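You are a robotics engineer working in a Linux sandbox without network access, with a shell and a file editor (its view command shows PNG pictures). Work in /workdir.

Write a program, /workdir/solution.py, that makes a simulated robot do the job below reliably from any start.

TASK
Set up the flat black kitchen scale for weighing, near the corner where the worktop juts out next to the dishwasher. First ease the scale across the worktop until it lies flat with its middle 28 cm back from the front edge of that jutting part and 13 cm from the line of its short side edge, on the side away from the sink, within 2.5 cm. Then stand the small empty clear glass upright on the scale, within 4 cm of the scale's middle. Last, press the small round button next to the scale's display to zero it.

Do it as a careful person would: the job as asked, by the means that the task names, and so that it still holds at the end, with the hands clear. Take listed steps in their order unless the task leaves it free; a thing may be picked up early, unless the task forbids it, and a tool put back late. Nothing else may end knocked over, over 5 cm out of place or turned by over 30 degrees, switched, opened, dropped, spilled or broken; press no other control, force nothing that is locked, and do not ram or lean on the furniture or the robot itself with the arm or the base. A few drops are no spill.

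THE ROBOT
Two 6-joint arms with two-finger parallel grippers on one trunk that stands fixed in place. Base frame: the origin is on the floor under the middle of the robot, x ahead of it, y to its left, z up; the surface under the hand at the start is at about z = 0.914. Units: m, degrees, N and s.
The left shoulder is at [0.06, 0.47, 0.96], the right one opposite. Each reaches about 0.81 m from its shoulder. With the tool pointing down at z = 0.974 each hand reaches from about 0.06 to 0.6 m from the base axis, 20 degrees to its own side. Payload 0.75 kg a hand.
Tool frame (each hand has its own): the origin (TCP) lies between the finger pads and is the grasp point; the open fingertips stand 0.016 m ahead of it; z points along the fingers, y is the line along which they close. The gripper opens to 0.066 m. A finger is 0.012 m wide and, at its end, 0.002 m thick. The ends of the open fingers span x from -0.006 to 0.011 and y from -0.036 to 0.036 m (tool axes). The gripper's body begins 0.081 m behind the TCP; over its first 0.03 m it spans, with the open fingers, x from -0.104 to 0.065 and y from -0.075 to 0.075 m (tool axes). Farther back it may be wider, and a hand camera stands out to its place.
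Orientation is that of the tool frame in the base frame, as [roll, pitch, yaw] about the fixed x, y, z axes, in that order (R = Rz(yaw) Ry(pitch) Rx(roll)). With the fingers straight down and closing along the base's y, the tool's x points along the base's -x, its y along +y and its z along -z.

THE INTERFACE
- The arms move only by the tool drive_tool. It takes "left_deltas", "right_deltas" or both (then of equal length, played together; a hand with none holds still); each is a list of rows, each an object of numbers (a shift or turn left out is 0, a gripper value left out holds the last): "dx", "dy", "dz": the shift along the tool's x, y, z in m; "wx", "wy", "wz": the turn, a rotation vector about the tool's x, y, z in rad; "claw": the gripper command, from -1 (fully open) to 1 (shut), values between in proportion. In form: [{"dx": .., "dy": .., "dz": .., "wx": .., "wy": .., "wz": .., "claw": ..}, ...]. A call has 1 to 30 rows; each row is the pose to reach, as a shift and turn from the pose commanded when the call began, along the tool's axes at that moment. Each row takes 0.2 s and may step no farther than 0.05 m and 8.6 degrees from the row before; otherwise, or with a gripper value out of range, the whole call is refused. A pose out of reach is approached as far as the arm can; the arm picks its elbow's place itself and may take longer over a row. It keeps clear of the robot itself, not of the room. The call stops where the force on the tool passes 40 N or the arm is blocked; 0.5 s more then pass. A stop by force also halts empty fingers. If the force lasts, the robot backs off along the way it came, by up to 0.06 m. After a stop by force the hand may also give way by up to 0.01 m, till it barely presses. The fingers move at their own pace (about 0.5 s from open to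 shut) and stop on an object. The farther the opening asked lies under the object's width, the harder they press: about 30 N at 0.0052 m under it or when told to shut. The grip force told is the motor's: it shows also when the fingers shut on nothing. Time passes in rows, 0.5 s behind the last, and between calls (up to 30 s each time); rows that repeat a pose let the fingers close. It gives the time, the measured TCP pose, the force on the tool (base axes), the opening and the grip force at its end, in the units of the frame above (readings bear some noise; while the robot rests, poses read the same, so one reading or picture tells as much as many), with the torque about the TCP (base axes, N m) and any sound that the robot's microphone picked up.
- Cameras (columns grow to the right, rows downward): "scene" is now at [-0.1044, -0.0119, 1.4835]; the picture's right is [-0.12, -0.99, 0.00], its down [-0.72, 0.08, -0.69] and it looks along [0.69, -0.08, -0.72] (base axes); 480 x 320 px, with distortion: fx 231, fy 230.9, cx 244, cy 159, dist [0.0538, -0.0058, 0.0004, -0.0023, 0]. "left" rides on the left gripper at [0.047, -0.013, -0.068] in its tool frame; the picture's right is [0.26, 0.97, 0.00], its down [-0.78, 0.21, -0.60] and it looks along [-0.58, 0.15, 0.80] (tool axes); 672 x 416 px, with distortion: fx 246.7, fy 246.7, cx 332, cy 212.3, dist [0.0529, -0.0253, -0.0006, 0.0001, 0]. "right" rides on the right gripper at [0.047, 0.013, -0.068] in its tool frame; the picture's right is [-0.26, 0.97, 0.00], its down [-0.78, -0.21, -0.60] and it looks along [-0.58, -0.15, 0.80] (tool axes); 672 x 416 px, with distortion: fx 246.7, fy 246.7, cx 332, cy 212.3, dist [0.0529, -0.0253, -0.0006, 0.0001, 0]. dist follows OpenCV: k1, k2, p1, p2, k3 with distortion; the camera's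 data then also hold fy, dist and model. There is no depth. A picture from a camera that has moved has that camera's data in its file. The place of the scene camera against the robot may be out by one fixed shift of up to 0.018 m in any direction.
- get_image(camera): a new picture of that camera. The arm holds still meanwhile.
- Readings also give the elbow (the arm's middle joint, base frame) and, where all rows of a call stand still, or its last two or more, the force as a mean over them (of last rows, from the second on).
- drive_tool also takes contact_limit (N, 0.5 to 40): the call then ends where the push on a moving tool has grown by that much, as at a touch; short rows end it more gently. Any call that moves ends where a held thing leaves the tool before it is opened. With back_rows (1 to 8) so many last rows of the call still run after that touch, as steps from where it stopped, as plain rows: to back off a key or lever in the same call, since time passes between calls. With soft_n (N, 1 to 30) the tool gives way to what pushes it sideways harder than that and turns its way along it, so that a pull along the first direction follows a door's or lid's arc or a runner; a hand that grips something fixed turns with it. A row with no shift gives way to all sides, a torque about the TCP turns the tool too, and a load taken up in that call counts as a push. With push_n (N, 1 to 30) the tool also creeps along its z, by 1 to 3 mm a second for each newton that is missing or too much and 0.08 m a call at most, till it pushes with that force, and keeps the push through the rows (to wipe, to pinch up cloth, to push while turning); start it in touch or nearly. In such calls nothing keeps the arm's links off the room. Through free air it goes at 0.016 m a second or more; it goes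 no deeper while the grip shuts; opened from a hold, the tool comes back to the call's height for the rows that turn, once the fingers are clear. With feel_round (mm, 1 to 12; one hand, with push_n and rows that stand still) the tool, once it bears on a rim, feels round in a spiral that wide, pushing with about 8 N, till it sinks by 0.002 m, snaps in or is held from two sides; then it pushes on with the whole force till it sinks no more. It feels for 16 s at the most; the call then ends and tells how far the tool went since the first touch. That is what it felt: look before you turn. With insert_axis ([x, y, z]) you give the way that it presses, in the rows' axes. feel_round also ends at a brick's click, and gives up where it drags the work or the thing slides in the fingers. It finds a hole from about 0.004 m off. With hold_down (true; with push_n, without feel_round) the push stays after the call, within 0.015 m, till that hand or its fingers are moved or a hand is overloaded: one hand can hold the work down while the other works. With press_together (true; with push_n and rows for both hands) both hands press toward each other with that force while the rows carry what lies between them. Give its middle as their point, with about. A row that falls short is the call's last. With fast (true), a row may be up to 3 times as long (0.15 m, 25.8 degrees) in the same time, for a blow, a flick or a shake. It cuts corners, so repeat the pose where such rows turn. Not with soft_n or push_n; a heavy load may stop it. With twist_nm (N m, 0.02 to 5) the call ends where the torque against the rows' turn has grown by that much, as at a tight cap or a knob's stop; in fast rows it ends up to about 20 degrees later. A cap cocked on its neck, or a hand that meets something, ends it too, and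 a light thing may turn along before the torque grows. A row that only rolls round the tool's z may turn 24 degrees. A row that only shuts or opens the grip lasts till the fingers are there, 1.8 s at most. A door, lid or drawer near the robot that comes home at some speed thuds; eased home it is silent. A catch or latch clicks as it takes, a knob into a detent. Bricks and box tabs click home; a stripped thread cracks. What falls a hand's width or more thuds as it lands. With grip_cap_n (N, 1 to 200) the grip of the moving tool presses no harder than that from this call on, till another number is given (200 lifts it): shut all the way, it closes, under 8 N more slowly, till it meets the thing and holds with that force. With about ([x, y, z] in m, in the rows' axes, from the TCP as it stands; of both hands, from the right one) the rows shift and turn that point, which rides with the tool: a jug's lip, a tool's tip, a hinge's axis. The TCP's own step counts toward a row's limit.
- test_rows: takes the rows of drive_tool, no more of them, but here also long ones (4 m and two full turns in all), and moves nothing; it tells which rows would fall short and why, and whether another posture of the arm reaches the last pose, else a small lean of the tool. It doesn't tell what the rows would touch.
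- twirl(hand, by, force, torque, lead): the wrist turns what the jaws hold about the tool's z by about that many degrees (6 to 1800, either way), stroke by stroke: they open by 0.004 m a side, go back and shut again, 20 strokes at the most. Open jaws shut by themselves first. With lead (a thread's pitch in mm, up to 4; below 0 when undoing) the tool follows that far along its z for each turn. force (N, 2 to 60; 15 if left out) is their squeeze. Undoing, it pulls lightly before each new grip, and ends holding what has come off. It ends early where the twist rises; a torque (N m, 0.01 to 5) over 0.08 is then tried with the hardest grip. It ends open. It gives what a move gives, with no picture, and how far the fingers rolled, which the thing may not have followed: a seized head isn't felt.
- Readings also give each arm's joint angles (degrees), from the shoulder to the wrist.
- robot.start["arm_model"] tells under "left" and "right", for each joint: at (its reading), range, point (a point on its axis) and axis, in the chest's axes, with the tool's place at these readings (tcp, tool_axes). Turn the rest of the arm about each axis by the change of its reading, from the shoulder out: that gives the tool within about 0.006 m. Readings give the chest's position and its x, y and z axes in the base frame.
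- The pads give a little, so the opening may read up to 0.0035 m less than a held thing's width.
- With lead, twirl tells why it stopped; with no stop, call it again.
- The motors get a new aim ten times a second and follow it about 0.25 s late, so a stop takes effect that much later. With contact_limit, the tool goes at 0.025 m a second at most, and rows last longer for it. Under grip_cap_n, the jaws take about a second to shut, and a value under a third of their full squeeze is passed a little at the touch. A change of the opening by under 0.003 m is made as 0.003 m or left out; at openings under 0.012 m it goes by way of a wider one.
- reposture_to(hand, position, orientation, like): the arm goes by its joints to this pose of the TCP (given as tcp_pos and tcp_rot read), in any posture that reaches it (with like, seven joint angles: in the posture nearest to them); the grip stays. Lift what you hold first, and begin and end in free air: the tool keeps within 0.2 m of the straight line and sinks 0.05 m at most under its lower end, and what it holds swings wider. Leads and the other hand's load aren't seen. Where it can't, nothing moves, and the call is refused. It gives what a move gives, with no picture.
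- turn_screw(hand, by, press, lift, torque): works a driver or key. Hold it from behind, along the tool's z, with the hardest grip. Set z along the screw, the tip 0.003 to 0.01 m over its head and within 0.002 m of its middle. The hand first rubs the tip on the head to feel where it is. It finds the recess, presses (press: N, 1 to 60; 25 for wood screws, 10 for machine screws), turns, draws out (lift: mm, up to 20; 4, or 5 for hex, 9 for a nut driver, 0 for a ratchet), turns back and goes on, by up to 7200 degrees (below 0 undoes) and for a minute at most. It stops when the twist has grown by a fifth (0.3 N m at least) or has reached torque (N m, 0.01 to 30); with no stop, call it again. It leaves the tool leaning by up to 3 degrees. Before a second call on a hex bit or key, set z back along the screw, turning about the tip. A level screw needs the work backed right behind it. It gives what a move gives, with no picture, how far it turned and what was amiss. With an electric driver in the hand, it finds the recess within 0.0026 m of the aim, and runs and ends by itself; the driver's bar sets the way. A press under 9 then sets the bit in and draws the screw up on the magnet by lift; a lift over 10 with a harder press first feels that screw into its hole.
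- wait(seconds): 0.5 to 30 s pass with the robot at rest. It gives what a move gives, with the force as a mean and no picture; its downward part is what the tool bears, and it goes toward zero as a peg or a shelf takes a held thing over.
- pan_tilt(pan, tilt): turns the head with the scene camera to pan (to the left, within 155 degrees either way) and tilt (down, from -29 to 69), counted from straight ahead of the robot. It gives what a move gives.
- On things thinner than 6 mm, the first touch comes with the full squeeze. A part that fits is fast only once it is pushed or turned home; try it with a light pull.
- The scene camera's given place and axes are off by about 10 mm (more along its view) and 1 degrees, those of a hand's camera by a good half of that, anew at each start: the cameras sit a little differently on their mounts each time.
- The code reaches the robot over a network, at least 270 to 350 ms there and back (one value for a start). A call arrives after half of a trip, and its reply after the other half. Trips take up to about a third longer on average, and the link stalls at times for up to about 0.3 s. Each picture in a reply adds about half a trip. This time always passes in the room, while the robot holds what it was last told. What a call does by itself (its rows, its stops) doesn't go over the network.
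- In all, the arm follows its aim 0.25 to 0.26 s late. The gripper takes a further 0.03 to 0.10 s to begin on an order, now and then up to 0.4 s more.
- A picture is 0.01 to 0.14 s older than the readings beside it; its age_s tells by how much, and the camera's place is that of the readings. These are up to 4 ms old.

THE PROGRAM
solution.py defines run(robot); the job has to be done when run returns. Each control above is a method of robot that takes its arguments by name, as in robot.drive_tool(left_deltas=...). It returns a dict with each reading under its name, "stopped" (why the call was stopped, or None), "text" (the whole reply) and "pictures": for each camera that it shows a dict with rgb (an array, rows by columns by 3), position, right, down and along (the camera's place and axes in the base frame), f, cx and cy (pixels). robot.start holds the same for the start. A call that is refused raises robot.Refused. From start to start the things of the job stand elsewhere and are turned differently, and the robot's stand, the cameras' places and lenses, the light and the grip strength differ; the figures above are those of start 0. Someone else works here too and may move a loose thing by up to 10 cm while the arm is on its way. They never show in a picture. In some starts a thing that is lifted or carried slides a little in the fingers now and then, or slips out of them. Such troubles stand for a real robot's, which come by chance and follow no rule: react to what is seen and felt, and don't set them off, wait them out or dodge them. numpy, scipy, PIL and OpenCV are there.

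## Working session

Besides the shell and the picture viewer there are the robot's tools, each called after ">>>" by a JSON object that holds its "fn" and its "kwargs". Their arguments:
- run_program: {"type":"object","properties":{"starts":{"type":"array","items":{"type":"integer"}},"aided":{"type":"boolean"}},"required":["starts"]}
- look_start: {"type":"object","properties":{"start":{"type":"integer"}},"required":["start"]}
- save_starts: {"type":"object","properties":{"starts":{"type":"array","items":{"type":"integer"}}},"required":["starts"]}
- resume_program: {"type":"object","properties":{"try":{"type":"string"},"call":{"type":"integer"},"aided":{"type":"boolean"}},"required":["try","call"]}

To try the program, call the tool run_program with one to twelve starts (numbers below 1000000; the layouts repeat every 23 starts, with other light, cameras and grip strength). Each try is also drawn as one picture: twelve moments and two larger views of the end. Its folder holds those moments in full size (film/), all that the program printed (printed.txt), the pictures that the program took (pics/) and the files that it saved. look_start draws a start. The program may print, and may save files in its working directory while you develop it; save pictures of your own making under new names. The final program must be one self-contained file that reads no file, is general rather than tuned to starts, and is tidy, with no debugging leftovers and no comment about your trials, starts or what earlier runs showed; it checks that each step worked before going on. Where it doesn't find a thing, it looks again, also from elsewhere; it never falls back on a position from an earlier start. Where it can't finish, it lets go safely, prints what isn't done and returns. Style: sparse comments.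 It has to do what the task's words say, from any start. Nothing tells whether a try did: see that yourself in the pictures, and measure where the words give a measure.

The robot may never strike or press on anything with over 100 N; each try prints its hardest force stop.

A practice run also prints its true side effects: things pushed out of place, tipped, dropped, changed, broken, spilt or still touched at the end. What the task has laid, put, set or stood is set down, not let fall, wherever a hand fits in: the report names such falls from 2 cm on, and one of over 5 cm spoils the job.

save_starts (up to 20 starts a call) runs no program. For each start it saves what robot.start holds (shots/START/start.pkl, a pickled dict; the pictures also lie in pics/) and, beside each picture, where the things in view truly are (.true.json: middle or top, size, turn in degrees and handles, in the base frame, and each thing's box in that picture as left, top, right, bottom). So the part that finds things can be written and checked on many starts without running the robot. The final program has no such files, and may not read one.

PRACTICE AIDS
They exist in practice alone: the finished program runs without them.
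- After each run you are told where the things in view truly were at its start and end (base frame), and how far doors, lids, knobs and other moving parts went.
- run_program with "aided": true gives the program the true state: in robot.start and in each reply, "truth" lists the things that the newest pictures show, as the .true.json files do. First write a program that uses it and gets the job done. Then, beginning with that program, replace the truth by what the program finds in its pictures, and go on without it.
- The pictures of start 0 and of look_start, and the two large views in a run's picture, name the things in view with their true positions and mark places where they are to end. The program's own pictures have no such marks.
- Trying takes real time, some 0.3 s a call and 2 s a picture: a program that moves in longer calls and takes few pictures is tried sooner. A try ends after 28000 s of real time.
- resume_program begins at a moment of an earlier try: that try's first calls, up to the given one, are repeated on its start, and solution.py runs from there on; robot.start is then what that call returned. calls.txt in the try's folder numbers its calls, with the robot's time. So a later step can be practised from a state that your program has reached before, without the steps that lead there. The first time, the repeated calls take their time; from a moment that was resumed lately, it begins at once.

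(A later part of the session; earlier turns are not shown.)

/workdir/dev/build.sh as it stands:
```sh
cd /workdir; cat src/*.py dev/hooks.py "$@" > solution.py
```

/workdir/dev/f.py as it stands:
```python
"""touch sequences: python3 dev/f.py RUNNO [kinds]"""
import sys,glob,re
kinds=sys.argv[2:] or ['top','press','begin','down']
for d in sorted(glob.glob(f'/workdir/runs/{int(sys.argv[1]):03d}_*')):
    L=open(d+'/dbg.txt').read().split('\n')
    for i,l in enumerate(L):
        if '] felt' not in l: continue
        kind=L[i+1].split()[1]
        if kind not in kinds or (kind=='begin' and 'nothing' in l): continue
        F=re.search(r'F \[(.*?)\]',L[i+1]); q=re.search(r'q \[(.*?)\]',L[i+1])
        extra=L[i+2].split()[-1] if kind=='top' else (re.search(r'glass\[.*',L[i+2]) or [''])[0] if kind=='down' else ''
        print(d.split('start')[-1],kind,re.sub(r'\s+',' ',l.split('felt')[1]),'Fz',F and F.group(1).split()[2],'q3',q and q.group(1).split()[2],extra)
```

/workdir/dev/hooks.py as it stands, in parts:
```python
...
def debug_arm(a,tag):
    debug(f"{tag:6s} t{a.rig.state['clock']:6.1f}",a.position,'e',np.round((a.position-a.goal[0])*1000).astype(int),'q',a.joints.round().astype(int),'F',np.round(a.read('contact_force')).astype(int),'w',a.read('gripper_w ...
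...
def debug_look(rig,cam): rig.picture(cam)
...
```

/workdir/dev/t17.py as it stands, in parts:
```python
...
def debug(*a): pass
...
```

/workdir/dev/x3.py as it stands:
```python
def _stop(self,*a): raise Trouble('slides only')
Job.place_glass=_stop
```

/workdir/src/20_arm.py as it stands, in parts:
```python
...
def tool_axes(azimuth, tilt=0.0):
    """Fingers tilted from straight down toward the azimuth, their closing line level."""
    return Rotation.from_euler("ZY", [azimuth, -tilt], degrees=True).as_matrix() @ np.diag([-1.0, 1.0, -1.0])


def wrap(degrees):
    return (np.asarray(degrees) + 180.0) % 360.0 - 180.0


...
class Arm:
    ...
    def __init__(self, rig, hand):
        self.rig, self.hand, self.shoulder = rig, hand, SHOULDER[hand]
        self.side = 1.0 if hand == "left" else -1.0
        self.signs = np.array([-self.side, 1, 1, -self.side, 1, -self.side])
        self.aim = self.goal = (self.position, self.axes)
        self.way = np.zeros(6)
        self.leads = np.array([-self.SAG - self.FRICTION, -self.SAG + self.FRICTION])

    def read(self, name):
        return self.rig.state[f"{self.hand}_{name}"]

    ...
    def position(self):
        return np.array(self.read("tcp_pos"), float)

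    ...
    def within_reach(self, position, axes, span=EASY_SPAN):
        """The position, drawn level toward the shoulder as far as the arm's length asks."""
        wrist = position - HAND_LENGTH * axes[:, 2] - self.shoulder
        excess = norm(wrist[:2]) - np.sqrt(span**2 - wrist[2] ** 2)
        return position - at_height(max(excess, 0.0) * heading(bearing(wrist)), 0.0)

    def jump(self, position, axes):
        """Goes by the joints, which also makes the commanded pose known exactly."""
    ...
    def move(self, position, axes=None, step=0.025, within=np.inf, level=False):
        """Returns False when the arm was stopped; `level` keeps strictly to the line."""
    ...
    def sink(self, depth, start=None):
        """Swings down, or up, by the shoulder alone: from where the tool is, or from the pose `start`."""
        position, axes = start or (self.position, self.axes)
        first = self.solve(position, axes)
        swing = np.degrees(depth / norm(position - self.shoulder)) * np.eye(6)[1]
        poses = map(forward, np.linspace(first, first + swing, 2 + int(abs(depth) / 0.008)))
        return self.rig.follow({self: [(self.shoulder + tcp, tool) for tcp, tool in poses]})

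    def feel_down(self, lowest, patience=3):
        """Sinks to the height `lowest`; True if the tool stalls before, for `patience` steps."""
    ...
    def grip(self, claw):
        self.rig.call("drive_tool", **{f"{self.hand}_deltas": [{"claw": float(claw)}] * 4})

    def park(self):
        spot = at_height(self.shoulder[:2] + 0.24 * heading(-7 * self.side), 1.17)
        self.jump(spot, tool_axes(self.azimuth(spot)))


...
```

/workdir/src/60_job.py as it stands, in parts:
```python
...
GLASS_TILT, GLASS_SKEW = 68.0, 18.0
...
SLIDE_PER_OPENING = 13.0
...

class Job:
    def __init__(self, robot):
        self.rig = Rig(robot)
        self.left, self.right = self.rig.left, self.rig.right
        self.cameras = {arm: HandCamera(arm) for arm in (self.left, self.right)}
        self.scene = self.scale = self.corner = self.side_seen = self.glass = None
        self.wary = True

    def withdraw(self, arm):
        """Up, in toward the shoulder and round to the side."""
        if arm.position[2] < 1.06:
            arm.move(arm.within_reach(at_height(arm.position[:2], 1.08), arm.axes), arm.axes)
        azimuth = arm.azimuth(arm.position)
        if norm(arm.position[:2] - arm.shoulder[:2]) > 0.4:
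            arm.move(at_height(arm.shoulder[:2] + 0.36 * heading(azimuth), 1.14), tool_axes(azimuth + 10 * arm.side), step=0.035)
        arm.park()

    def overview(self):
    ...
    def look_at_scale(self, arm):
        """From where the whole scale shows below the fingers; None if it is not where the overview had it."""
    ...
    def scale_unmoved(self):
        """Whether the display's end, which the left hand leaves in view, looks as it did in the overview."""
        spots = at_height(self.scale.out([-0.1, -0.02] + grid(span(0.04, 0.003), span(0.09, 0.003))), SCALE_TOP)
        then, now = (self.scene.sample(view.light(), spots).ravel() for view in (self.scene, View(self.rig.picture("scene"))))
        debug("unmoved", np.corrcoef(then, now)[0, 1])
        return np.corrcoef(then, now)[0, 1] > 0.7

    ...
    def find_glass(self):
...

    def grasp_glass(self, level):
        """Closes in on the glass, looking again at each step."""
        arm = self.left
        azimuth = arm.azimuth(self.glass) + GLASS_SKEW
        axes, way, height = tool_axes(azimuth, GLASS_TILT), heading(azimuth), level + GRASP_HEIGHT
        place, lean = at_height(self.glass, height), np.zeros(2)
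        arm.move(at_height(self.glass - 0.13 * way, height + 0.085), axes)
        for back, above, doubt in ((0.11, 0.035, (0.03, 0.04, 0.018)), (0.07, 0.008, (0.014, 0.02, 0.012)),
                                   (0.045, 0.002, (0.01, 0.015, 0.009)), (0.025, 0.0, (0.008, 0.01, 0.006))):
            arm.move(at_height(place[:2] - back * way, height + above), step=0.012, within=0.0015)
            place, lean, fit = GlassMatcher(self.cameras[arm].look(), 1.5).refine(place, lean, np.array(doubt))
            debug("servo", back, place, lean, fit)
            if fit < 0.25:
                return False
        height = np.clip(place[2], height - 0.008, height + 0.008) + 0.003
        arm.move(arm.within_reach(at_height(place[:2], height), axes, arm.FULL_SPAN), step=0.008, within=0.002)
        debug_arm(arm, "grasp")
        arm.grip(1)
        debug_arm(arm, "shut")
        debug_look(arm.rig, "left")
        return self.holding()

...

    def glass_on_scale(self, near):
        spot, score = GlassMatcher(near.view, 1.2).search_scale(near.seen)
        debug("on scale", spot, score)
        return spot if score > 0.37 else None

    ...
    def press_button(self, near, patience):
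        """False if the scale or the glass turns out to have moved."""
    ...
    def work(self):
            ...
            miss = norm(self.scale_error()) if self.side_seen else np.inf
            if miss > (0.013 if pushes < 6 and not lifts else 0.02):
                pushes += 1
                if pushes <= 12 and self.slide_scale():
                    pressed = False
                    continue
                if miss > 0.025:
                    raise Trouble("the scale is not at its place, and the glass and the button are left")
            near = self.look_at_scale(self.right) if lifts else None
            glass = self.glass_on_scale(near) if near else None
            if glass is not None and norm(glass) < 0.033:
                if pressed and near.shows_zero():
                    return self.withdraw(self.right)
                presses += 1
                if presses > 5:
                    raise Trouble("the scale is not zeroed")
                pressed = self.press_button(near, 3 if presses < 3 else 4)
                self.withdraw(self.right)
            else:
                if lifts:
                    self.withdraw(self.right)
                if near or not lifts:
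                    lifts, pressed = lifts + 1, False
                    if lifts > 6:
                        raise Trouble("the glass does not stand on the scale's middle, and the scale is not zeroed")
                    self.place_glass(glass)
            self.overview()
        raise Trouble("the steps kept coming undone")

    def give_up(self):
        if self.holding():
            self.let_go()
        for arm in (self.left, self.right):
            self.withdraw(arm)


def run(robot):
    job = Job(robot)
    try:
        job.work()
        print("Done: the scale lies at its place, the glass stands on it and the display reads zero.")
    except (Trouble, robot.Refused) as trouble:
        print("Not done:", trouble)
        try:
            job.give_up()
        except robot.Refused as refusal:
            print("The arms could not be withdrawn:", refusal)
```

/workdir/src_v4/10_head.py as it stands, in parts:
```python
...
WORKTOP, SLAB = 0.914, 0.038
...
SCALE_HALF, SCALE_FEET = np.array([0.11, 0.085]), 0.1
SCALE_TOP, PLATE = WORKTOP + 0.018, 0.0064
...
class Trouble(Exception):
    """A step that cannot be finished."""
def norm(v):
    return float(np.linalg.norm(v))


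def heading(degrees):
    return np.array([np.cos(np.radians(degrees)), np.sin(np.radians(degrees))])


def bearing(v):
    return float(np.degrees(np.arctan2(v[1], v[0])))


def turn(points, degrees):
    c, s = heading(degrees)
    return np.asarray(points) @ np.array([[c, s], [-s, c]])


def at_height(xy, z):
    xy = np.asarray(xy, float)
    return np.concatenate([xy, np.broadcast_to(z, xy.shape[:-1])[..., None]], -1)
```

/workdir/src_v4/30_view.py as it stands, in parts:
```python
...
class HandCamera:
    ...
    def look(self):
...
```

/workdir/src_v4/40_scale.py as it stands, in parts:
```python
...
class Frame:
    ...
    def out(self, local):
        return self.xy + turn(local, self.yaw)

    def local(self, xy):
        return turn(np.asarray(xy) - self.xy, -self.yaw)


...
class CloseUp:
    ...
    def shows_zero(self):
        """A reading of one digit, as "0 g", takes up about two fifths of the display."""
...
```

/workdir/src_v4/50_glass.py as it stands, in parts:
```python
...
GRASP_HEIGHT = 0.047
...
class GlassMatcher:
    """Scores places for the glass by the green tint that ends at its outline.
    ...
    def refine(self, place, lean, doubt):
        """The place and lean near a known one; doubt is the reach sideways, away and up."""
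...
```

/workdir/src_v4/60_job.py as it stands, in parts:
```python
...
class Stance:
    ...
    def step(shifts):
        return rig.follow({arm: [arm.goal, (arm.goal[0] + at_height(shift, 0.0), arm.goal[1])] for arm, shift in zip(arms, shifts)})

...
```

```bash
cd /workdir && cp -r src src_v5 && python3 - <<'EOF'
p='src/60_job.py'
s=open(p).read()
a=s.index("    def grasp_glass(self, level):"); b=s.index("    def glass_on_scale(self, near):")
new='''    def grasp_glass(self, arm, level):
        """Closes in on the glass, looking again at each step."""
        azimuth = arm.azimuth(self.glass) + GLASS_SKEW * arm.side
        axes, way, height = tool_axes(azimuth, GLASS_TILT), heading(azimuth), level + GRASP_HEIGHT
        place, lean = at_height(self.glass, height), np.zeros(2)
        arm.move(at_height(self.glass - 0.13 * way, height + 0.085), axes)
        for back, above, doubt in ((0.11, 0.035, (0.03, 0.04, 0.018)), (0.07, 0.008, (0.014, 0.02, 0.012)),
                                   (0.045, 0.002, (0.01, 0.015, 0.009)), (0.025, 0.0, (0.008, 0.01, 0.006))):
            arm.move(at_height(place[:2] - back * way, height + above), step=0.012, within=0.0015)
            place, lean, fit = GlassMatcher(self.cameras[arm].look(), 1.5).refine(place, lean, np.array(doubt))
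            debug("servo", back, place, lean, fit)
            if fit < 0.25:
                return False
        height = np.clip(place[2], height - 0.008, height + 0.008) + 0.003
        arm.move(arm.within_reach(at_height(place[:2], height), axes, arm.FULL_SPAN), step=0.008, within=0.002)
        debug_arm(arm, "grasp")
        arm.grip(1)
        debug_arm(arm, "shut")
        debug_look(arm.rig, arm.hand)
        return holds_glass(arm)

    def carry_glass(self, arm, level, scale, target):
        """Carries it low, and back again if the scale has gone; being tapered, it parts the fingers as it slides."""
        start, openings = arm.position, []
        first, distance = bearing(arm.goal[1][:2, 2]), norm(target - arm.shoulder[:2])
        last = arm.azimuth(target) + (GLASS_SKEW if distance < 0.725 else 3) * arm.side
        droop = np.clip((distance - 0.76) * 150, 0, 5)

        def carry(parts, margin):
            for k in parts:
                if not holds_glass(arm):
                    return False
                openings.append(arm.opening)
                spot = start[:2] + (target - start[:2]) * k
                below = SCALE_TOP if norm(np.maximum(np.abs(scale.local(spot)) - SCALE_HALF, 0)) < margin else WORKTOP
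                slid = min(SLIDE_PER_OPENING * (max(openings) - openings[0]), 0.03)
                height = below + (1 - k) * (start[2] - level) + k * (GRASP_HEIGHT + 0.008) + 0.014 + slid
                axes = tool_axes(first + wrap(last - first) * k, GLASS_TILT + droop * k)
                arm.move(arm.within_reach(at_height(spot, height), axes, arm.FULL_SPAN), axes, step=0.012, within=0.02 if k else 0.004)
                self.glass = arm.position[:2]
                debug_arm(arm, "carry")
            return True

        way = np.linspace(0, 1, 2 + int(norm(target - start[:2]) / 0.04))
        if carry(way, 0.095) and level == WORKTOP and not self.scale_unmoved():
            carry(way[-2::-1], 0.2)

    def let_go(self, arm):
        """Sets down whatever the hand holds, opens it and lifts it clear."""
        if holds_glass(arm):
            arm.feel_down(WORKTOP + GRASP_HEIGHT - 0.02, 4)
            debug_arm(arm, "down")
            arm.sink(0.004)
            debug_look(arm.rig, arm.hand)
        arm.grip(-1)
        arm.sink(-0.07)
        debug_arm(arm, "off")
        debug_look(arm.rig, arm.hand)

    def fetch_glass(self):
        arm = self.left
        near = self.look_at_scale(arm)
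        if near:
            self.glass = self.find_glass()
            if self.grasp_glass(arm, WORKTOP):
                self.carry_glass(arm, WORKTOP, near.scale, near.scale.xy)
            self.let_go(arm)
        self.withdraw(arm)

    def centre_glass(self, near, spot):
        """From that spot on the scale, with the right hand, which reaches all of it with ease."""
        arm, self.glass = self.right, near.scale.out(spot)
        if self.grasp_glass(arm, SCALE_TOP):
            self.carry_glass(arm, SCALE_TOP, near.scale, arm.position[:2] - turn(spot, near.scale.yaw))
        self.let_go(arm)

'''
s=s[:a]+new+s[b:]
s=s.replace('''class Job:
''','''def holds_glass(arm):
    return 0.04 < arm.opening < 0.063


class Job:
''')
a=s.index("            near = self.look_at_scale(self.right) if lifts else None"); b=s.index("def run(robot):")
new='''            near = self.look_at_scale(self.right) if lifts else None
            glass = self.glass_on_scale(near) if near else None
            if glass is not None and norm(glass) < (0.03 if lifts < 3 else 0.038):
                if pressed and near.shows_zero():
                    return self.withdraw(self.right)
                presses += 1
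                if presses > 5:
                    raise Trouble("the scale is not zeroed")
                pressed = self.press_button(near, 3 if presses < 3 else 4)
            elif near or not lifts:
                lifts, pressed = lifts + 1, False
                if lifts > 6:
                    raise Trouble("the glass does not stand on the scale's middle, and the scale is not zeroed")
                if glass is None:
                    self.withdraw(self.right)
                    self.fetch_glass()
                else:
                    self.centre_glass(near, glass)
            self.withdraw(self.right)
            self.overview()
        raise Trouble("the steps kept coming undone")

    def give_up(self):
        for arm in (self.left, self.right):
            if holds_glass(arm):
                self.let_go(arm)
            self.withdraw(arm)


'''
s=s[:a]+new+s[b:]
s=s.replace('''        """Up, in toward the shoulder and round to the side."""
''','''        """Up, in toward the shoulder and round to the side."""
        if norm(arm.position - arm.berth) < 0.04:
            return
''')
open(p,'w').write(s)
p='src/20_arm.py'
s=open(p).read()
s=s.replace('''        spot = at_height(self.shoulder[:2] + 0.24 * heading(-7 * self.side), 1.17)
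        self.jump(spot, tool_axes(self.azimuth(spot)))
''','''        self.jump(self.berth, tool_axes(self.azimuth(self.berth)))
''')
s=s.replace('''        self.aim = self.goal = (self.position, self.axes)
        self.way = np.zeros(6)
        self.leads''','''        self.berth = at_height(self.shoulder[:2] + 0.24 * heading(-7 * self.side), 1.17)
        self.aim = self.goal = (self.position, self.axes)
        self.way = np.zeros(6)
        self.leads''')
open(p,'w').write(s)
EOF
cat > dev/x7.py <<'EOF'
_carry=Job.carry_glass
def _c(self,arm,level,scale,target):
    if level==WORKTOP:
        g=np.round(_TRUTH['near end of the bench']['top'][:2],3); k=int(round(float(_TRUTH['juice glass']['centre'][1])*1000))
        off={223:(-.05,.04),194:(.06,.04),206:(0,0.03),184:(.03,-.05),86:(-.03,.05)}.get(k,(0.05,0.0))
        target=target+off
    _carry(self,arm,level,scale,target)
Job.carry_glass=_c
EOF
sed -i 's/Job.place_glass=_stop/Job.fetch_glass=_stop/' dev/x3.py
sh dev/build.sh dev/x7.py; for r in 032_start107 037_start109; do grep reposture runs/$r/calls.txt | tr '\n' ';'; echo; done
```

```text
1 2.1 s reposture_to;2 4.0 s reposture_to;35 61.0 s reposture_to;68 115.0 s reposture_to;100 163.2 s reposture_to;155 256.1 s reposture_to;179 299.2 s reposture_to;184 314.6 s reposture_to;
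1 2.0 s reposture_to;2 3.7 s reposture_to;40 67.0 s reposture_to;72 121.7 s reposture_to;129 240.2 s reposture_to;149 281.3 s reposture_to;153 298.8 s reposture_to;
```

>>> {"fn": "resume_program", "kwargs": {"try": "032_start100", "call": 102, "aided": true}}

```text
start 100: the program ran to its end; ended at 399 s after 120 calls; force stops 0; side effects: none; picture: runs/038_start100/film.png
truly, at the start (base frame, m): kitchen scale middle [0.392, -0.089, 0.923], turned -90.0 degrees; near end of the bench top [0.655, -0.045, 0.914], turned -90.0 degrees; juice glass middle [0.508, 0.223, 0.952], turned -155.0 degrees; kitchen scale tare button middle [0.306, -0.144, 0.933], slid to -0.0 (shut 0.0, open 0.002); dishwasher start button middle [0.377, 0.182, 0.808], slid to -0.0 (shut 0.0, open 0.003); dishwasher quick button middle [0.377, 0.24, 0.808], slid to -0.0 (shut 0.0, open 0.003); dishwasher power button middle [0.377, 0.298, 0.808], slid to -0.0 (shut 0.0, open 0.003); used dinner plate middle [0.615, -0.36, 0.926], turned -90.0 degrees; cutlery drawer middle [0.526, -0.289, 0.751], slid to 0.0 (shut 0.0, open 0.59); spray trigger middle [0.715, 0.165, 1.144], turned to -0.0 degrees (shut 0.0, open 22.0)
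truly, at the end (base frame, m): kitchen scale middle [0.506, -0.122, 0.923], turned -90.0 degrees; near end of the bench top [0.655, -0.045, 0.914], turned -90.0 degrees; juice glass middle [0.508, -0.121, 0.97], turned -178.0 degrees; kitchen scale tare button middle [0.42, -0.177, 0.933], slid to -0.0 (shut 0.0, open 0.002); salad spinner bowl middle [0.588, 0.442, 0.984], turned -90.0 degrees; salad spinner basket middle [0.588, 0.442, 0.977], turned -90.0 degrees; used cereal bowl middle [0.56, -0.6, 0.948], turned -90.0 degrees; striped tea towel middle [0.478, 0.698, 0.929], its own corners [[0.507, 0.805, 0.843], [0.314, 0.666, 0.861], [0.511, 0.6, 0.921], [0.376, 0.711, 0.941]], 25% lying open; dishwasher power button middle [0.377, 0.298, 0.808], slid to -0.0 (shut 0.0, open 0.003); used dinner plate middle [0.615, -0.36, 0.926], turned -90.0 degrees; dishwasher quick button middle [0.377, 0.24, 0.808], slid to -0.0 (shut 0.0, open 0.003); frying pan middle [0.699, 0.52, 0.986], turned 77.0 degrees; printed drying mat middle [0.666, 0.503, 0.917], turned -90.0 degrees; used coffee mug middle [0.54, -0.76, 0.961], turned -130.0 degrees
truly, parts that move: kitchen scale tare button slides from 0 (shut) to 2 (open) mm: -0 at the start, -0 to 2 on the way, -0 at the end; dishwasher start button slides from 0 (shut) to 3 (open) mm: -0 at the start, -0 to -0 on the way, -0 at the end; dishwasher quick button slides from 0 (shut) to 3 (open) mm: -0 at the start, -0 to -0 on the way, -0 at the end; dishwasher power button slides from 0 (shut) to 3 (open) mm: -0 at the start, -0 to -0 on the way, -0 at the end; cutlery drawer slides from 0 (shut) to 590 (open) mm: 0 at the start, 0 to 0 on the way, 0 at the end; spray trigger turns from 0 (shut) to 22 (open) degrees: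 -0 at the start, -0 to -0 on the way, -0 at the end; utensil drawer slides from 0 (shut) to 590 (open) mm: 0 at the start, 0 to 0 on the way, 0 at the end
Done: the scale lies at its place, the glass stands on it and the display reads zero.
```

>>> {"fn": "resume_program", "kwargs": {"try": "032_start104", "call": 39, "aided": true}}

```text
start 104: the program ran to its end; ended at 318 s after 122 calls; force stops 0; side effects: none; picture: runs/039_start104/film.png
truly, at the start (base frame, m): kitchen scale middle [0.459, -0.102, 0.923], turned -90.0 degrees; near end of the bench top [0.705, -0.045, 0.914], turned -90.0 degrees; juice glass middle [0.615, 0.194, 0.952], turned 166.0 degrees; kitchen scale tare button middle [0.373, -0.157, 0.933], slid to -0.0 (shut 0.0, open 0.002); dishwasher start button middle [0.427, 0.182, 0.808], slid to -0.0 (shut 0.0, open 0.003); dishwasher quick button middle [0.427, 0.24, 0.808], slid to -0.0 (shut 0.0, open 0.003); dishwasher power button middle [0.427, 0.298, 0.808], slid to -0.0 (shut 0.0, open 0.003)
truly, at the end (base frame, m): kitchen scale middle [0.557, -0.114, 0.923], turned -90.0 degrees; near end of the bench top [0.705, -0.045, 0.914], turned -90.0 degrees; juice glass middle [0.561, -0.112, 0.97], turned 133.0 degrees; kitchen scale tare button middle [0.471, -0.168, 0.933], slid to -0.0 (shut 0.0, open 0.002); salad spinner bowl middle [0.638, 0.442, 0.984], turned -90.0 degrees; salad spinner basket middle [0.638, 0.442, 0.977], turned -90.0 degrees; used cereal bowl middle [0.61, -0.6, 0.948], turned -90.0 degrees; striped tea towel middle [0.528, 0.698, 0.929], its own corners [[0.557, 0.805, 0.843], [0.364, 0.665, 0.861], [0.561, 0.6, 0.921], [0.426, 0.711, 0.941]], 25% lying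 open; used dinner plate middle [0.665, -0.36, 0.926], turned -90.0 degrees
truly, parts that move: kitchen scale tare button slides from 0 (shut) to 2 (open) mm: -0 at the start, -0 to 2 on the way, -0 at the end; dishwasher start button slides from 0 (shut) to 3 (open) mm: -0 at the start, -0 to -0 on the way, -0 at the end; dishwasher quick button slides from 0 (shut) to 3 (open) mm: -0 at the start, -0 to -0 on the way, -0 at the end; dishwasher power button slides from 0 (shut) to 3 (open) mm: -0 at the start, -0 to -0 on the way, -0 at the end; spray trigger turns from 0 (shut) to 22 (open) degrees: -0 at the start, -0 to -0 on the way, -0 at the end; cutlery drawer slides from 0 (shut) to 590 (open) mm: 0 at the start, 0 to 0 on the way, 0 at the end; utensil drawer slides from 0 (shut) to 590 (open) mm: 0 at the start, 0 to 0 on the way, 0 at the end
Done: the scale lies at its place, the glass stands on it and the display reads zero.
```

>>> {"fn": "resume_program", "kwargs": {"try": "022_start28", "call": 76, "aided": true}}

```text
start 28: the program ran to its end; ended at 360 s after 122 calls; force stops 0; side effects: none; picture: runs/040_start28/film.png
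truly, at the start (base frame, m): kitchen scale middle [0.459, -0.079, 0.923], turned -90.0 degrees; near end of the bench top [0.755, -0.045, 0.914], turned -90.0 degrees; juice glass middle [0.633, 0.206, 0.952], turned -122.0 degrees; kitchen scale tare button middle [0.373, -0.134, 0.933], slid to -0.0 (shut 0.0, open 0.002); dishwasher start button middle [0.477, 0.182, 0.808], slid to -0.0 (shut 0.0, open 0.003); dishwasher quick button middle [0.477, 0.24, 0.808], slid to -0.0 (shut 0.0, open 0.003); dishwasher power button middle [0.477, 0.298, 0.808], slid to -0.0 (shut 0.0, open 0.003)
truly, at the end (base frame, m): kitchen scale middle [0.608, -0.119, 0.923], turned -91.0 degrees; near end of the bench top [0.755, -0.045, 0.914], turned -90.0 degrees; juice glass middle [0.608, -0.119, 0.97], turned -160.0 degrees; salad spinner bowl middle [0.688, 0.442, 0.984], turned -90.0 degrees; salad spinner basket middle [0.688, 0.442, 0.977], turned -90.0 degrees; striped tea towel middle [0.578, 0.698, 0.929], its own corners [[0.607, 0.805, 0.843], [0.414, 0.665, 0.861], [0.611, 0.6, 0.921], [0.476, 0.711, 0.941]], 25% lying open; used cereal bowl middle [0.66, -0.6, 0.948], turned -90.0 degrees
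truly, parts that move: kitchen scale tare button slides from 0 (shut) to 2 (open) mm: -0 at the start, -0 to 2 on the way, -0 at the end; dishwasher start button slides from 0 (shut) to 3 (open) mm: -0 at the start, -0 to -0 on the way, -0 at the end; dishwasher quick button slides from 0 (shut) to 3 (open) mm: -0 at the start, -0 to -0 on the way, -0 at the end; dishwasher power button slides from 0 (shut) to 3 (open) mm: -0 at the start, -0 to -0 on the way, -0 at the end; spray trigger turns from 0 (shut) to 22 (open) degrees: -0 at the start, -0 to -0 on the way, -0 at the end; cutlery drawer slides from 0 (shut) to 590 (open) mm: 0 at the start, 0 to 0 on the way, 0 at the end; utensil drawer slides from 0 (shut) to 590 (open) mm: 0 at the start, 0 to 0 on the way, 0 at the end
Done: the scale lies at its place, the glass stands on it and the display reads zero.
```

```bash
cd /workdir && for r in 38 39 40; do python3 dev/s.py $r; python3 dev/f.py $r down; grep -E "servo|] (shut|off|grasp)" runs/0${r}_*/dbg.txt | tail -7| cut -c1-170; done
```

```text
038_start100 E(-7,1,-0d) g0.53 w55 W53 un0.98 E(-7,0,0d) on(38,-6)0.54 w56 on(0,-2)0.56 on(-4,0)0.40 on(4,0)0.38 click E(-7,1,0d) on(0,-2)0.57 ink30
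100 down  [ 9.2 -0. 2.1 1. 9.4 -0.1 0.3 -0. -0. ] Fz 6 q3 33 glass[ 0.544 -0.127  0.972]y179t7
100 down  [ 6.7 3.9 3.3 1.8 3.7 0.3 0.1 -0. 0.1] Fz 8 q3 105 glass[ 0.508 -0.12   0.97 ]y-177t1
[14] servo 0.11 [ 0.5521 -0.131   0.9787] [ 0.0322 -0.02  ] 0.441
[15] servo 0.07 [ 0.5487 -0.1315  0.9784] [ 0.0504 -0.02  ] 0.429
[16] servo 0.045 [ 0.5491 -0.1317  0.9782] [ 0.0364 -0.02  ] 0.44
[17] servo 0.025 [ 0.5501 -0.1317  0.9785] [0.0364 0.    ] 0.456
[17] grasp  t 308.3 [ 0.5506 -0.1312  0.9817] e [1 0 0] q [  42   22  100 -108   24  119] F [-11  -8   0] w 0.066
[17] shut   t 310.3 [ 0.5513 -0.1301  0.9821] e [1 2 1] q [  42   22  100 -108   24  120] F [-6 -4  3] w 0.056
[19] off    t 330.1 [ 0.5069 -0.1285  1.0474] e [-1 -1  2] q [  46   11  105 -105   26  116] F [ 8  7 -5] w 0.066
039_start104 E(-4,-8,0d) g0.55 w55 W57 W55 un0.99 E(-4,-9,0d) on(36,16)0.53 w55 on(2,-2)0.56 on(-3,0)0.41 on(-6,0)0.39 click E(-4,-8,0d) on(1,-2)0.54 ink30
104 down  [ 2.9 9.4 2.3 2.4 0.9 0.5 0.2 -0. ] Fz 7 q3 23 glass[ 0.594 -0.095  0.972]y130t5
104 down  [ 4.4 4.1 3.1 1.8 4.6 0.7 0.5 -0.2 0.4] Fz 8 q3 92 glass[ 0.561 -0.112  0.97 ]y133t0
[14] servo 0.11 [ 0.607  -0.1046  0.9793] [ 0.0084 -0.02  ] 0.43
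[15] servo 0.07 [ 0.6068 -0.1037  0.9798] [-0.0056 -0.032 ] 0.402
[16] servo 0.045 [ 0.6057 -0.1033  0.9785] [ 0.    -0.024] 0.391
[17] servo 0.025 [ 0.6064 -0.1038  0.98  ] [ 0.    -0.008] 0.415
[17] grasp  t 229.2 [ 0.607  -0.1036  0.9812] e [ 1  0 -2] q [ 40  32  82 -93  21 102] F [-15 -11   3] w 0.066
[17] shut   t 231.1 [ 0.6085 -0.1028  0.9824] e [ 2  1 -1] q [ 40  33  82 -94  21 103] F [-4 -4  4] w 0.055
[19] off    t 251.4 [ 0.5676 -0.1222  1.0528] e [ 0 -1  3] q [ 42  20  92 -95  24 104] F [11  8 -5] w 0.066
040_start28 E(-6,-3,0d) close0.50@2 g0.54 w55 un0.97 E(-6,-3,0d) on(8,64)0.58 servo0.37@17 w56 on(-1,-2)0.53 on(-7,-2)0.34 on(4,0)0.34 click E(-6,-3,-0d) on(-1,-2)0.53 ink30
28 down  [ 9.5 1.3 -0. 0.1 0.1] Fz 0 q3 34 glass[ 0.618 -0.058  0.971]y-156t5
28 down  [ 9. 4.8 4.5 -0. 0.4 -0.1 0.2] Fz 7 q3 81 glass[ 0.609 -0.12   0.97 ]y-161t1
[14] servo 0.11 [ 0.624  -0.0518  0.9835] [ 0.07 -0.02] 0.402
[15] servo 0.07 [ 0.6207 -0.0508  0.983 ] [ 0.0784 -0.028 ] 0.408
[16] servo 0.045 [ 0.6209 -0.0517  0.9821] [ 0.0574 -0.02  ] 0.384
[17] servo 0.025 [ 0.621  -0.0522  0.9823] [ 0.0434 -0.012 ] 0.37
[17] grasp  t 263.1 [ 0.621  -0.0525  0.9847] e [ 0  0 -1] q [ 43  40  67 -74  23  82] F [-15 -13   3] w 0.066
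[17] shut   t 265.4 [ 0.6222 -0.0514  0.9842] e [ 1  1 -1] q [ 43  41  66 -74  23  82] F [-8 -8  3] w 0.056
[19] off    t 284.3 [ 0.6095 -0.122   1.0483] e [-1 -2  1] q [ 40  27  81 -84  24  92] F [ 7  6 -7] w 0.066
```

```bash
cd /workdir && cat > dev/x7.py <<'EOF'
_carry=Job.carry_glass
def _c(self,arm,level,scale,target):
    if level==WORKTOP:
        y=_TRUTH['near end of the bench']['top'][1]
        target=target+((.03,-.055) if y>0 else (-.05,-.04) if y>-.06 else (-.055,.05))
    _carry(self,arm,level,scale,target)
Job.carry_glass=_c
EOF
sh dev/build.sh dev/x7.py
```

```text
(no output)
```

>>> {"fn": "resume_program", "kwargs": {"try": "032_start107", "call": 100, "aided": true}}

```text
start 107: the program ran to its end; ended at 397 s after 120 calls; force stops 0; side effects: none; picture: runs/041_start107/film.png
truly, at the start (base frame, m): kitchen scale middle [0.32, -0.115, 0.923], turned -90.0 degrees; near end of the bench top [0.655, 0.005, 0.914], turned -90.0 degrees; juice glass middle [0.568, 0.184, 0.952], turned -100.0 degrees; kitchen scale tare button middle [0.234, -0.17, 0.933], slid to -0.0 (shut 0.0, open 0.002); dishwasher start button middle [0.377, 0.232, 0.808], slid to -0.0 (shut 0.0, open 0.003); dishwasher quick button middle [0.377, 0.29, 0.808], slid to -0.0 (shut 0.0, open 0.003); used dinner plate middle [0.615, -0.31, 0.926], turned -90.0 degrees; dishwasher power button middle [0.377, 0.348, 0.808], slid to -0.0 (shut 0.0, open 0.003); cutlery drawer middle [0.526, -0.24, 0.751], slid to 0.0 (shut 0.0, open 0.59)
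truly, at the end (base frame, m): kitchen scale middle [0.504, -0.076, 0.923], turned -91.0 degrees; near end of the bench top [0.655, 0.005, 0.914], turned -90.0 degrees; juice glass middle [0.508, -0.071, 0.97], turned -128.0 degrees; salad spinner bowl middle [0.588, 0.492, 0.984], turned -90.0 degrees; salad spinner basket middle [0.588, 0.492, 0.977], turned -90.0 degrees; used cereal bowl middle [0.56, -0.55, 0.948], turned -90.0 degrees; used dinner plate middle [0.615, -0.31, 0.926], turned -90.0 degrees; used coffee mug middle [0.54, -0.71, 0.961], turned -130.0 degrees; striped tea towel middle [0.478, 0.748, 0.929], its own corners [[0.507, 0.855, 0.843], [0.314, 0.715, 0.861], [0.511, 0.65, 0.921], [0.376, 0.761, 0.941]], 25% lying open; frying pan middle [0.699, 0.57, 0.986], turned 77.0 degrees
truly, parts that move: kitchen scale tare button slides from 0 (shut) to 2 (open) mm: -0 at the start, -0 to 2 on the way, -0 at the end; dishwasher start button slides from 0 (shut) to 3 (open) mm: -0 at the start, -0 to -0 on the way, -0 at the end; dishwasher quick button slides from 0 (shut) to 3 (open) mm: -0 at the start, -0 to -0 on the way, -0 at the end; dishwasher power button slides from 0 (shut) to 3 (open) mm: -0 at the start, -0 to -0 on the way, -0 at the end; cutlery drawer slides from 0 (shut) to 590 (open) mm: 0 at the start, 0 to 0 on the way, 0 at the end; utensil drawer slides from 0 (shut) to 590 (open) mm: 0 at the start, 0 to 0 on the way, 0 at the end; spray trigger turns from 0 (shut) to 22 (open) degrees: -0 at the start, -0 to -0 on the way, -0 at the end
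Done: the scale lies at its place, the glass stands on it and the display reads zero.
```

>>> {"fn": "resume_program", "kwargs": {"try": "037_start109", "call": 72, "aided": true}}

```text
start 109: the program ran to its end; ended at 343 s after 117 calls; force stops 0; side effects: none; picture: runs/042_start109/film.png
truly, at the start (base frame, m): kitchen scale middle [0.321, -0.122, 0.923], turned -90.0 degrees; near end of the bench top [0.655, -0.095, 0.914], turned -90.0 degrees; juice glass middle [0.563, 0.086, 0.952], turned 68.0 degrees; kitchen scale tare button middle [0.235, -0.177, 0.933], slid to -0.0 (shut 0.0, open 0.002); dishwasher start button middle [0.377, 0.132, 0.808], slid to -0.0 (shut 0.0, open 0.003); dishwasher quick button middle [0.377, 0.19, 0.808], slid to -0.0 (shut 0.0, open 0.003); dishwasher power button middle [0.377, 0.248, 0.808], slid to -0.0 (shut 0.0, open 0.003); used dinner plate middle [0.615, -0.41, 0.926], turned -90.0 degrees; spray trigger middle [0.715, 0.115, 1.144], turned to -0.0 degrees (shut 0.0, open 22.0)
truly, at the end (base frame, m): kitchen scale middle [0.502, -0.171, 0.923], turned -92.0 degrees; near end of the bench top [0.655, -0.095, 0.914], turned -90.0 degrees; juice glass middle [0.506, -0.168, 0.97], turned 38.0 degrees; salad spinner bowl middle [0.588, 0.392, 0.984], turned -90.0 degrees; salad spinner basket middle [0.588, 0.392, 0.977], turned -90.0 degrees; striped tea towel middle [0.478, 0.648, 0.929], its own corners [[0.507, 0.755, 0.843], [0.314, 0.616, 0.861], [0.511, 0.55, 0.921], [0.376, 0.661, 0.941]], 25% lying open; used dinner plate middle [0.615, -0.41, 0.926], turned -90.0 degrees; used cereal bowl middle [0.56, -0.65, 0.948], turned -90.0 degrees; frying pan middle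 [0.699, 0.47, 0.986], turned 77.0 degrees; printed drying mat middle [0.666, 0.453, 0.917], turned -90.0 degrees
truly, parts that move: kitchen scale tare button slides from 0 (shut) to 2 (open) mm: -0 at the start, -0 to 2 on the way, -0 at the end; dishwasher start button slides from 0 (shut) to 3 (open) mm: -0 at the start, -0 to -0 on the way, -0 at the end; dishwasher quick button slides from 0 (shut) to 3 (open) mm: -0 at the start, -0 to -0 on the way, -0 at the end; dishwasher power button slides from 0 (shut) to 3 (open) mm: -0 at the start, -0 to -0 on the way, -0 at the end; spray trigger turns from 0 (shut) to 22 (open) degrees: -0 at the start, -0 to -0 on the way, -0 at the end; cutlery drawer slides from 0 (shut) to 590 (open) mm: 0 at the start, 0 to 0 on the way, 0 at the end; utensil drawer slides from 0 (shut) to 590 (open) mm: 0 at the start, 0 to 0 on the way, 0 at the end
Done: the scale lies at its place, the glass stands on it and the display reads zero.
```

>>> {"fn": "resume_program", "kwargs": {"try": "032_start100", "call": 102, "aided": true}}

```text
start 100: the program ran to its end; ended at 390 s after 131 calls; force stops 0; side effects: none; picture: runs/043_start100/film.png
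truly, at the start (base frame, m): kitchen scale middle [0.392, -0.089, 0.923], turned -90.0 degrees; near end of the bench top [0.655, -0.045, 0.914], turned -90.0 degrees; juice glass middle [0.508, 0.223, 0.952], turned -155.0 degrees; kitchen scale tare button middle [0.306, -0.144, 0.933], slid to -0.0 (shut 0.0, open 0.002); dishwasher start button middle [0.377, 0.182, 0.808], slid to -0.0 (shut 0.0, open 0.003); dishwasher quick button middle [0.377, 0.24, 0.808], slid to -0.0 (shut 0.0, open 0.003); dishwasher power button middle [0.377, 0.298, 0.808], slid to -0.0 (shut 0.0, open 0.003); used dinner plate middle [0.615, -0.36, 0.926], turned -90.0 degrees; cutlery drawer middle [0.526, -0.289, 0.751], slid to 0.0 (shut 0.0, open 0.59); spray trigger middle [0.715, 0.165, 1.144], turned to -0.0 degrees (shut 0.0, open 22.0)
truly, at the end (base frame, m): kitchen scale middle [0.506, -0.122, 0.923], turned -90.0 degrees; near end of the bench top [0.655, -0.045, 0.914], turned -90.0 degrees; juice glass middle [0.516, -0.115, 0.97], turned 171.0 degrees; kitchen scale tare button middle [0.42, -0.177, 0.933], slid to -0.0 (shut 0.0, open 0.002); salad spinner bowl middle [0.588, 0.442, 0.984], turned -90.0 degrees; salad spinner basket middle [0.588, 0.442, 0.977], turned -90.0 degrees; used cereal bowl middle [0.56, -0.6, 0.948], turned -90.0 degrees; striped tea towel middle [0.478, 0.698, 0.929], its own corners [[0.507, 0.805, 0.843], [0.314, 0.666, 0.861], [0.511, 0.6, 0.921], [0.376, 0.711, 0.941]], 25% lying open; dishwasher power button middle [0.377, 0.298, 0.808], slid to -0.0 (shut 0.0, open 0.003); used dinner plate middle [0.615, -0.36, 0.926], turned -90.0 degrees; dishwasher quick button middle [0.377, 0.24, 0.808], slid to -0.0 (shut 0.0, open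 0.003); frying pan middle [0.699, 0.52, 0.986], turned 77.0 degrees; printed drying mat middle [0.666, 0.503, 0.917], turned -90.0 degrees; used coffee mug middle [0.54, -0.76, 0.961], turned -130.0 degrees
truly, parts that move: kitchen scale tare button slides from 0 (shut) to 2 (open) mm: -0 at the start, -0 to 2 on the way, -0 at the end; dishwasher start button slides from 0 (shut) to 3 (open) mm: -0 at the start, -0 to -0 on the way, -0 at the end; dishwasher quick button slides from 0 (shut) to 3 (open) mm: -0 at the start, -0 to -0 on the way, -0 at the end; dishwasher power button slides from 0 (shut) to 3 (open) mm: -0 at the start, -0 to -0 on the way, -0 at the end; cutlery drawer slides from 0 (shut) to 590 (open) mm: 0 at the start, 0 to 0 on the way, 0 at the end; spray trigger turns from 0 (shut) to 22 (open) degrees: -0 at the start, -0 to -0 on the way, -0 at the end; utensil drawer slides from 0 (shut) to 590 (open) mm: 0 at the start, 0 to 0 on the way, 0 at the end
Done: the scale lies at its place, the glass stands on it and the display reads zero.
```

```bash
cd /workdir && for r in 41 42 43; do python3 dev/s.py $r; python3 dev/f.py $r down; grep -E "servo|] (shut|off|grasp)" runs/0${r}_*/dbg.txt | tail -7| cut -c1-170; done
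```

```text
041_start107 E(-5,6,-1d) g0.57 w55 un1.00 on(20,-58)0.44 w55 E(-5,6,-1d) on(2,5)0.53 on(8,6)0.35 on(-6,4)0.34 click E(-5,6,-0d) on(4,6)0.50 ink30
107 down  [ 4.5 1.4 5.9 1.5 0.8 2.4 5.2 0.1 -0. 0.2 -0. ] Fz 7 q3 36 glass[ 0.525 -0.134  0.97 ]y-135t1
107 down  [ 3.5 2.9 2.6 2.9 0.4 3.9 1.8 -0. -0.1 -0. ] Fz 7 q3 96 glass[ 0.508 -0.07   0.97 ]y-128t2
[14] servo 0.11 [ 0.5299 -0.1292  0.9833] [ 0.021 -0.038] 0.479
[15] servo 0.07 [ 0.5286 -0.1282  0.9823] [ 0.021 -0.026] 0.443
[16] servo 0.045 [ 0.5283 -0.1283  0.9815] [ 0.007 -0.014] 0.487
[17] servo 0.025 [ 0.5283 -0.1283  0.9804] [-0.0014 -0.034 ] 0.487
[17] grasp  t 308.3 [ 0.5282 -0.1281  0.9834] e [0 0 0] q [  44   20  103 -108   26  121] F [-13 -11   0] w 0.066
[17] shut   t 310.1 [ 0.5287 -0.1278  0.9833] e [0 0 0] q [  44   20  103 -108   26  121] F [-10  -9   2] w 0.055
[19] off    t 332.3 [ 0.5058 -0.0693  1.0559] e [0 1 4] q [ 50  17  95 -96  24 106] F [ 1  1 -8] w 0.066
042_start109 E(0,2,-2d) g0.56 w54 un0.99 on(-54,68)0.54 servo0.37@16 w56 E(3,1,-1d) on(6,4)0.44 on(4,6)0.36 btn0.67@24 on(10,4)0.37 click E(3,2,-2d) on(4,2)0.47 ink30
109 down  [-1.5 4. 1.7 2.5 2.1 3.3 6. 1.5 2. -0. 0.1 -0. ] Fz 6 q3 64 glass[ 0.452 -0.099  0.972]y46t6
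109 down  [ 5. 4.1 2. 3.5 3.3 1.1 0.1 -0. 0.3] Fz 6 q3 112 glass[ 0.507 -0.168  0.97 ]y38t2
[14] servo 0.11 [ 0.4481 -0.0851  0.9817] [-0.0238 -0.03  ] 0.414
[15] servo 0.07 [ 0.4451 -0.0866  0.9802] [-0.0084 -0.022 ] 0.449
[16] servo 0.045 [ 0.4446 -0.088   0.9777] [-0.0084 -0.014 ] 0.372
[17] servo 0.025 [ 0.4443 -0.089   0.9782] [-0.0168 -0.026 ] 0.402
[17] grasp  t 248.2 [ 0.4446 -0.089   0.9828] e [0 0 2] q [  54   14  113 -113   29  128] F [-10 -11   0] w 0.066
[17] shut   t 250.1 [ 0.4453 -0.0885  0.9831] e [1 1 2] q [  54   14  112 -113   29  127] F [-9 -9  1] w 0.056
[19] off    t 273.4 [ 0.4986 -0.159   1.0573] e [1 0 5] q [  44    6  111 -110   26  123] F [ 1  2 -8] w 0.066
043_start100 E(-7,1,-0d) g0.53 w55 W57 W55 un1.00 E(-8,1,0d) on(-60,-44)0.50 servo0.38@15 servo0.38@16 servo0.37@17 w56 E(-7,2,-0d) on(8,6)0.57 on(12,8)0.35 on(13,6)0.36 click E(-7,2,-0d) on(8,6)0.55 ink29
100 down  [ 4.4 0.9 2.4 1.6 5.4 1.9 1.8 7.2 1.2 1.5 3.7 4.5 0.5 -0. 0.1 -0. ] Fz 6 q3 46 glass[ 0.445 -0.164  0.972]y169t8
100 down  [ 0.7 2.6 1.3 3.1 1.9 3. 4.1 3.1 0.6 -0. 0.1 0.5] Fz 7 q3 102 glass[ 0.515 -0.115  0.97 ]y172t0
[14] servo 0.11 [ 0.4556 -0.1663  0.9802] [ 0.0266 -0.03  ] 0.418
[15] servo 0.07 [ 0.4545 -0.1661  0.9787] [ 0.0182 -0.018 ] 0.376
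[16] servo 0.045 [ 0.4557 -0.167   0.9782] [-0.0182 -0.018 ] 0.376
[17] servo 0.025 [ 0.4548 -0.1664  0.9796] [ 0.0224 -0.018 ] 0.367
[17] grasp  t 305.2 [ 0.4552 -0.1655  0.9828] e [0 1 0] q [  47    7  123 -121   30  135] F [-9 -8  0] w 0.066
[17] shut   t 307.0 [ 0.4555 -0.1654  0.9829] e [1 1 0] q [  47    7  123 -120   30  135] F [-7 -6  1] w 0.056
[19] off    t 331.9 [ 0.5171 -0.1228  1.0615] e [2 1 1] q [  45   12  102 -102   25  113] F [ 4  5 -4] w 0.066
```

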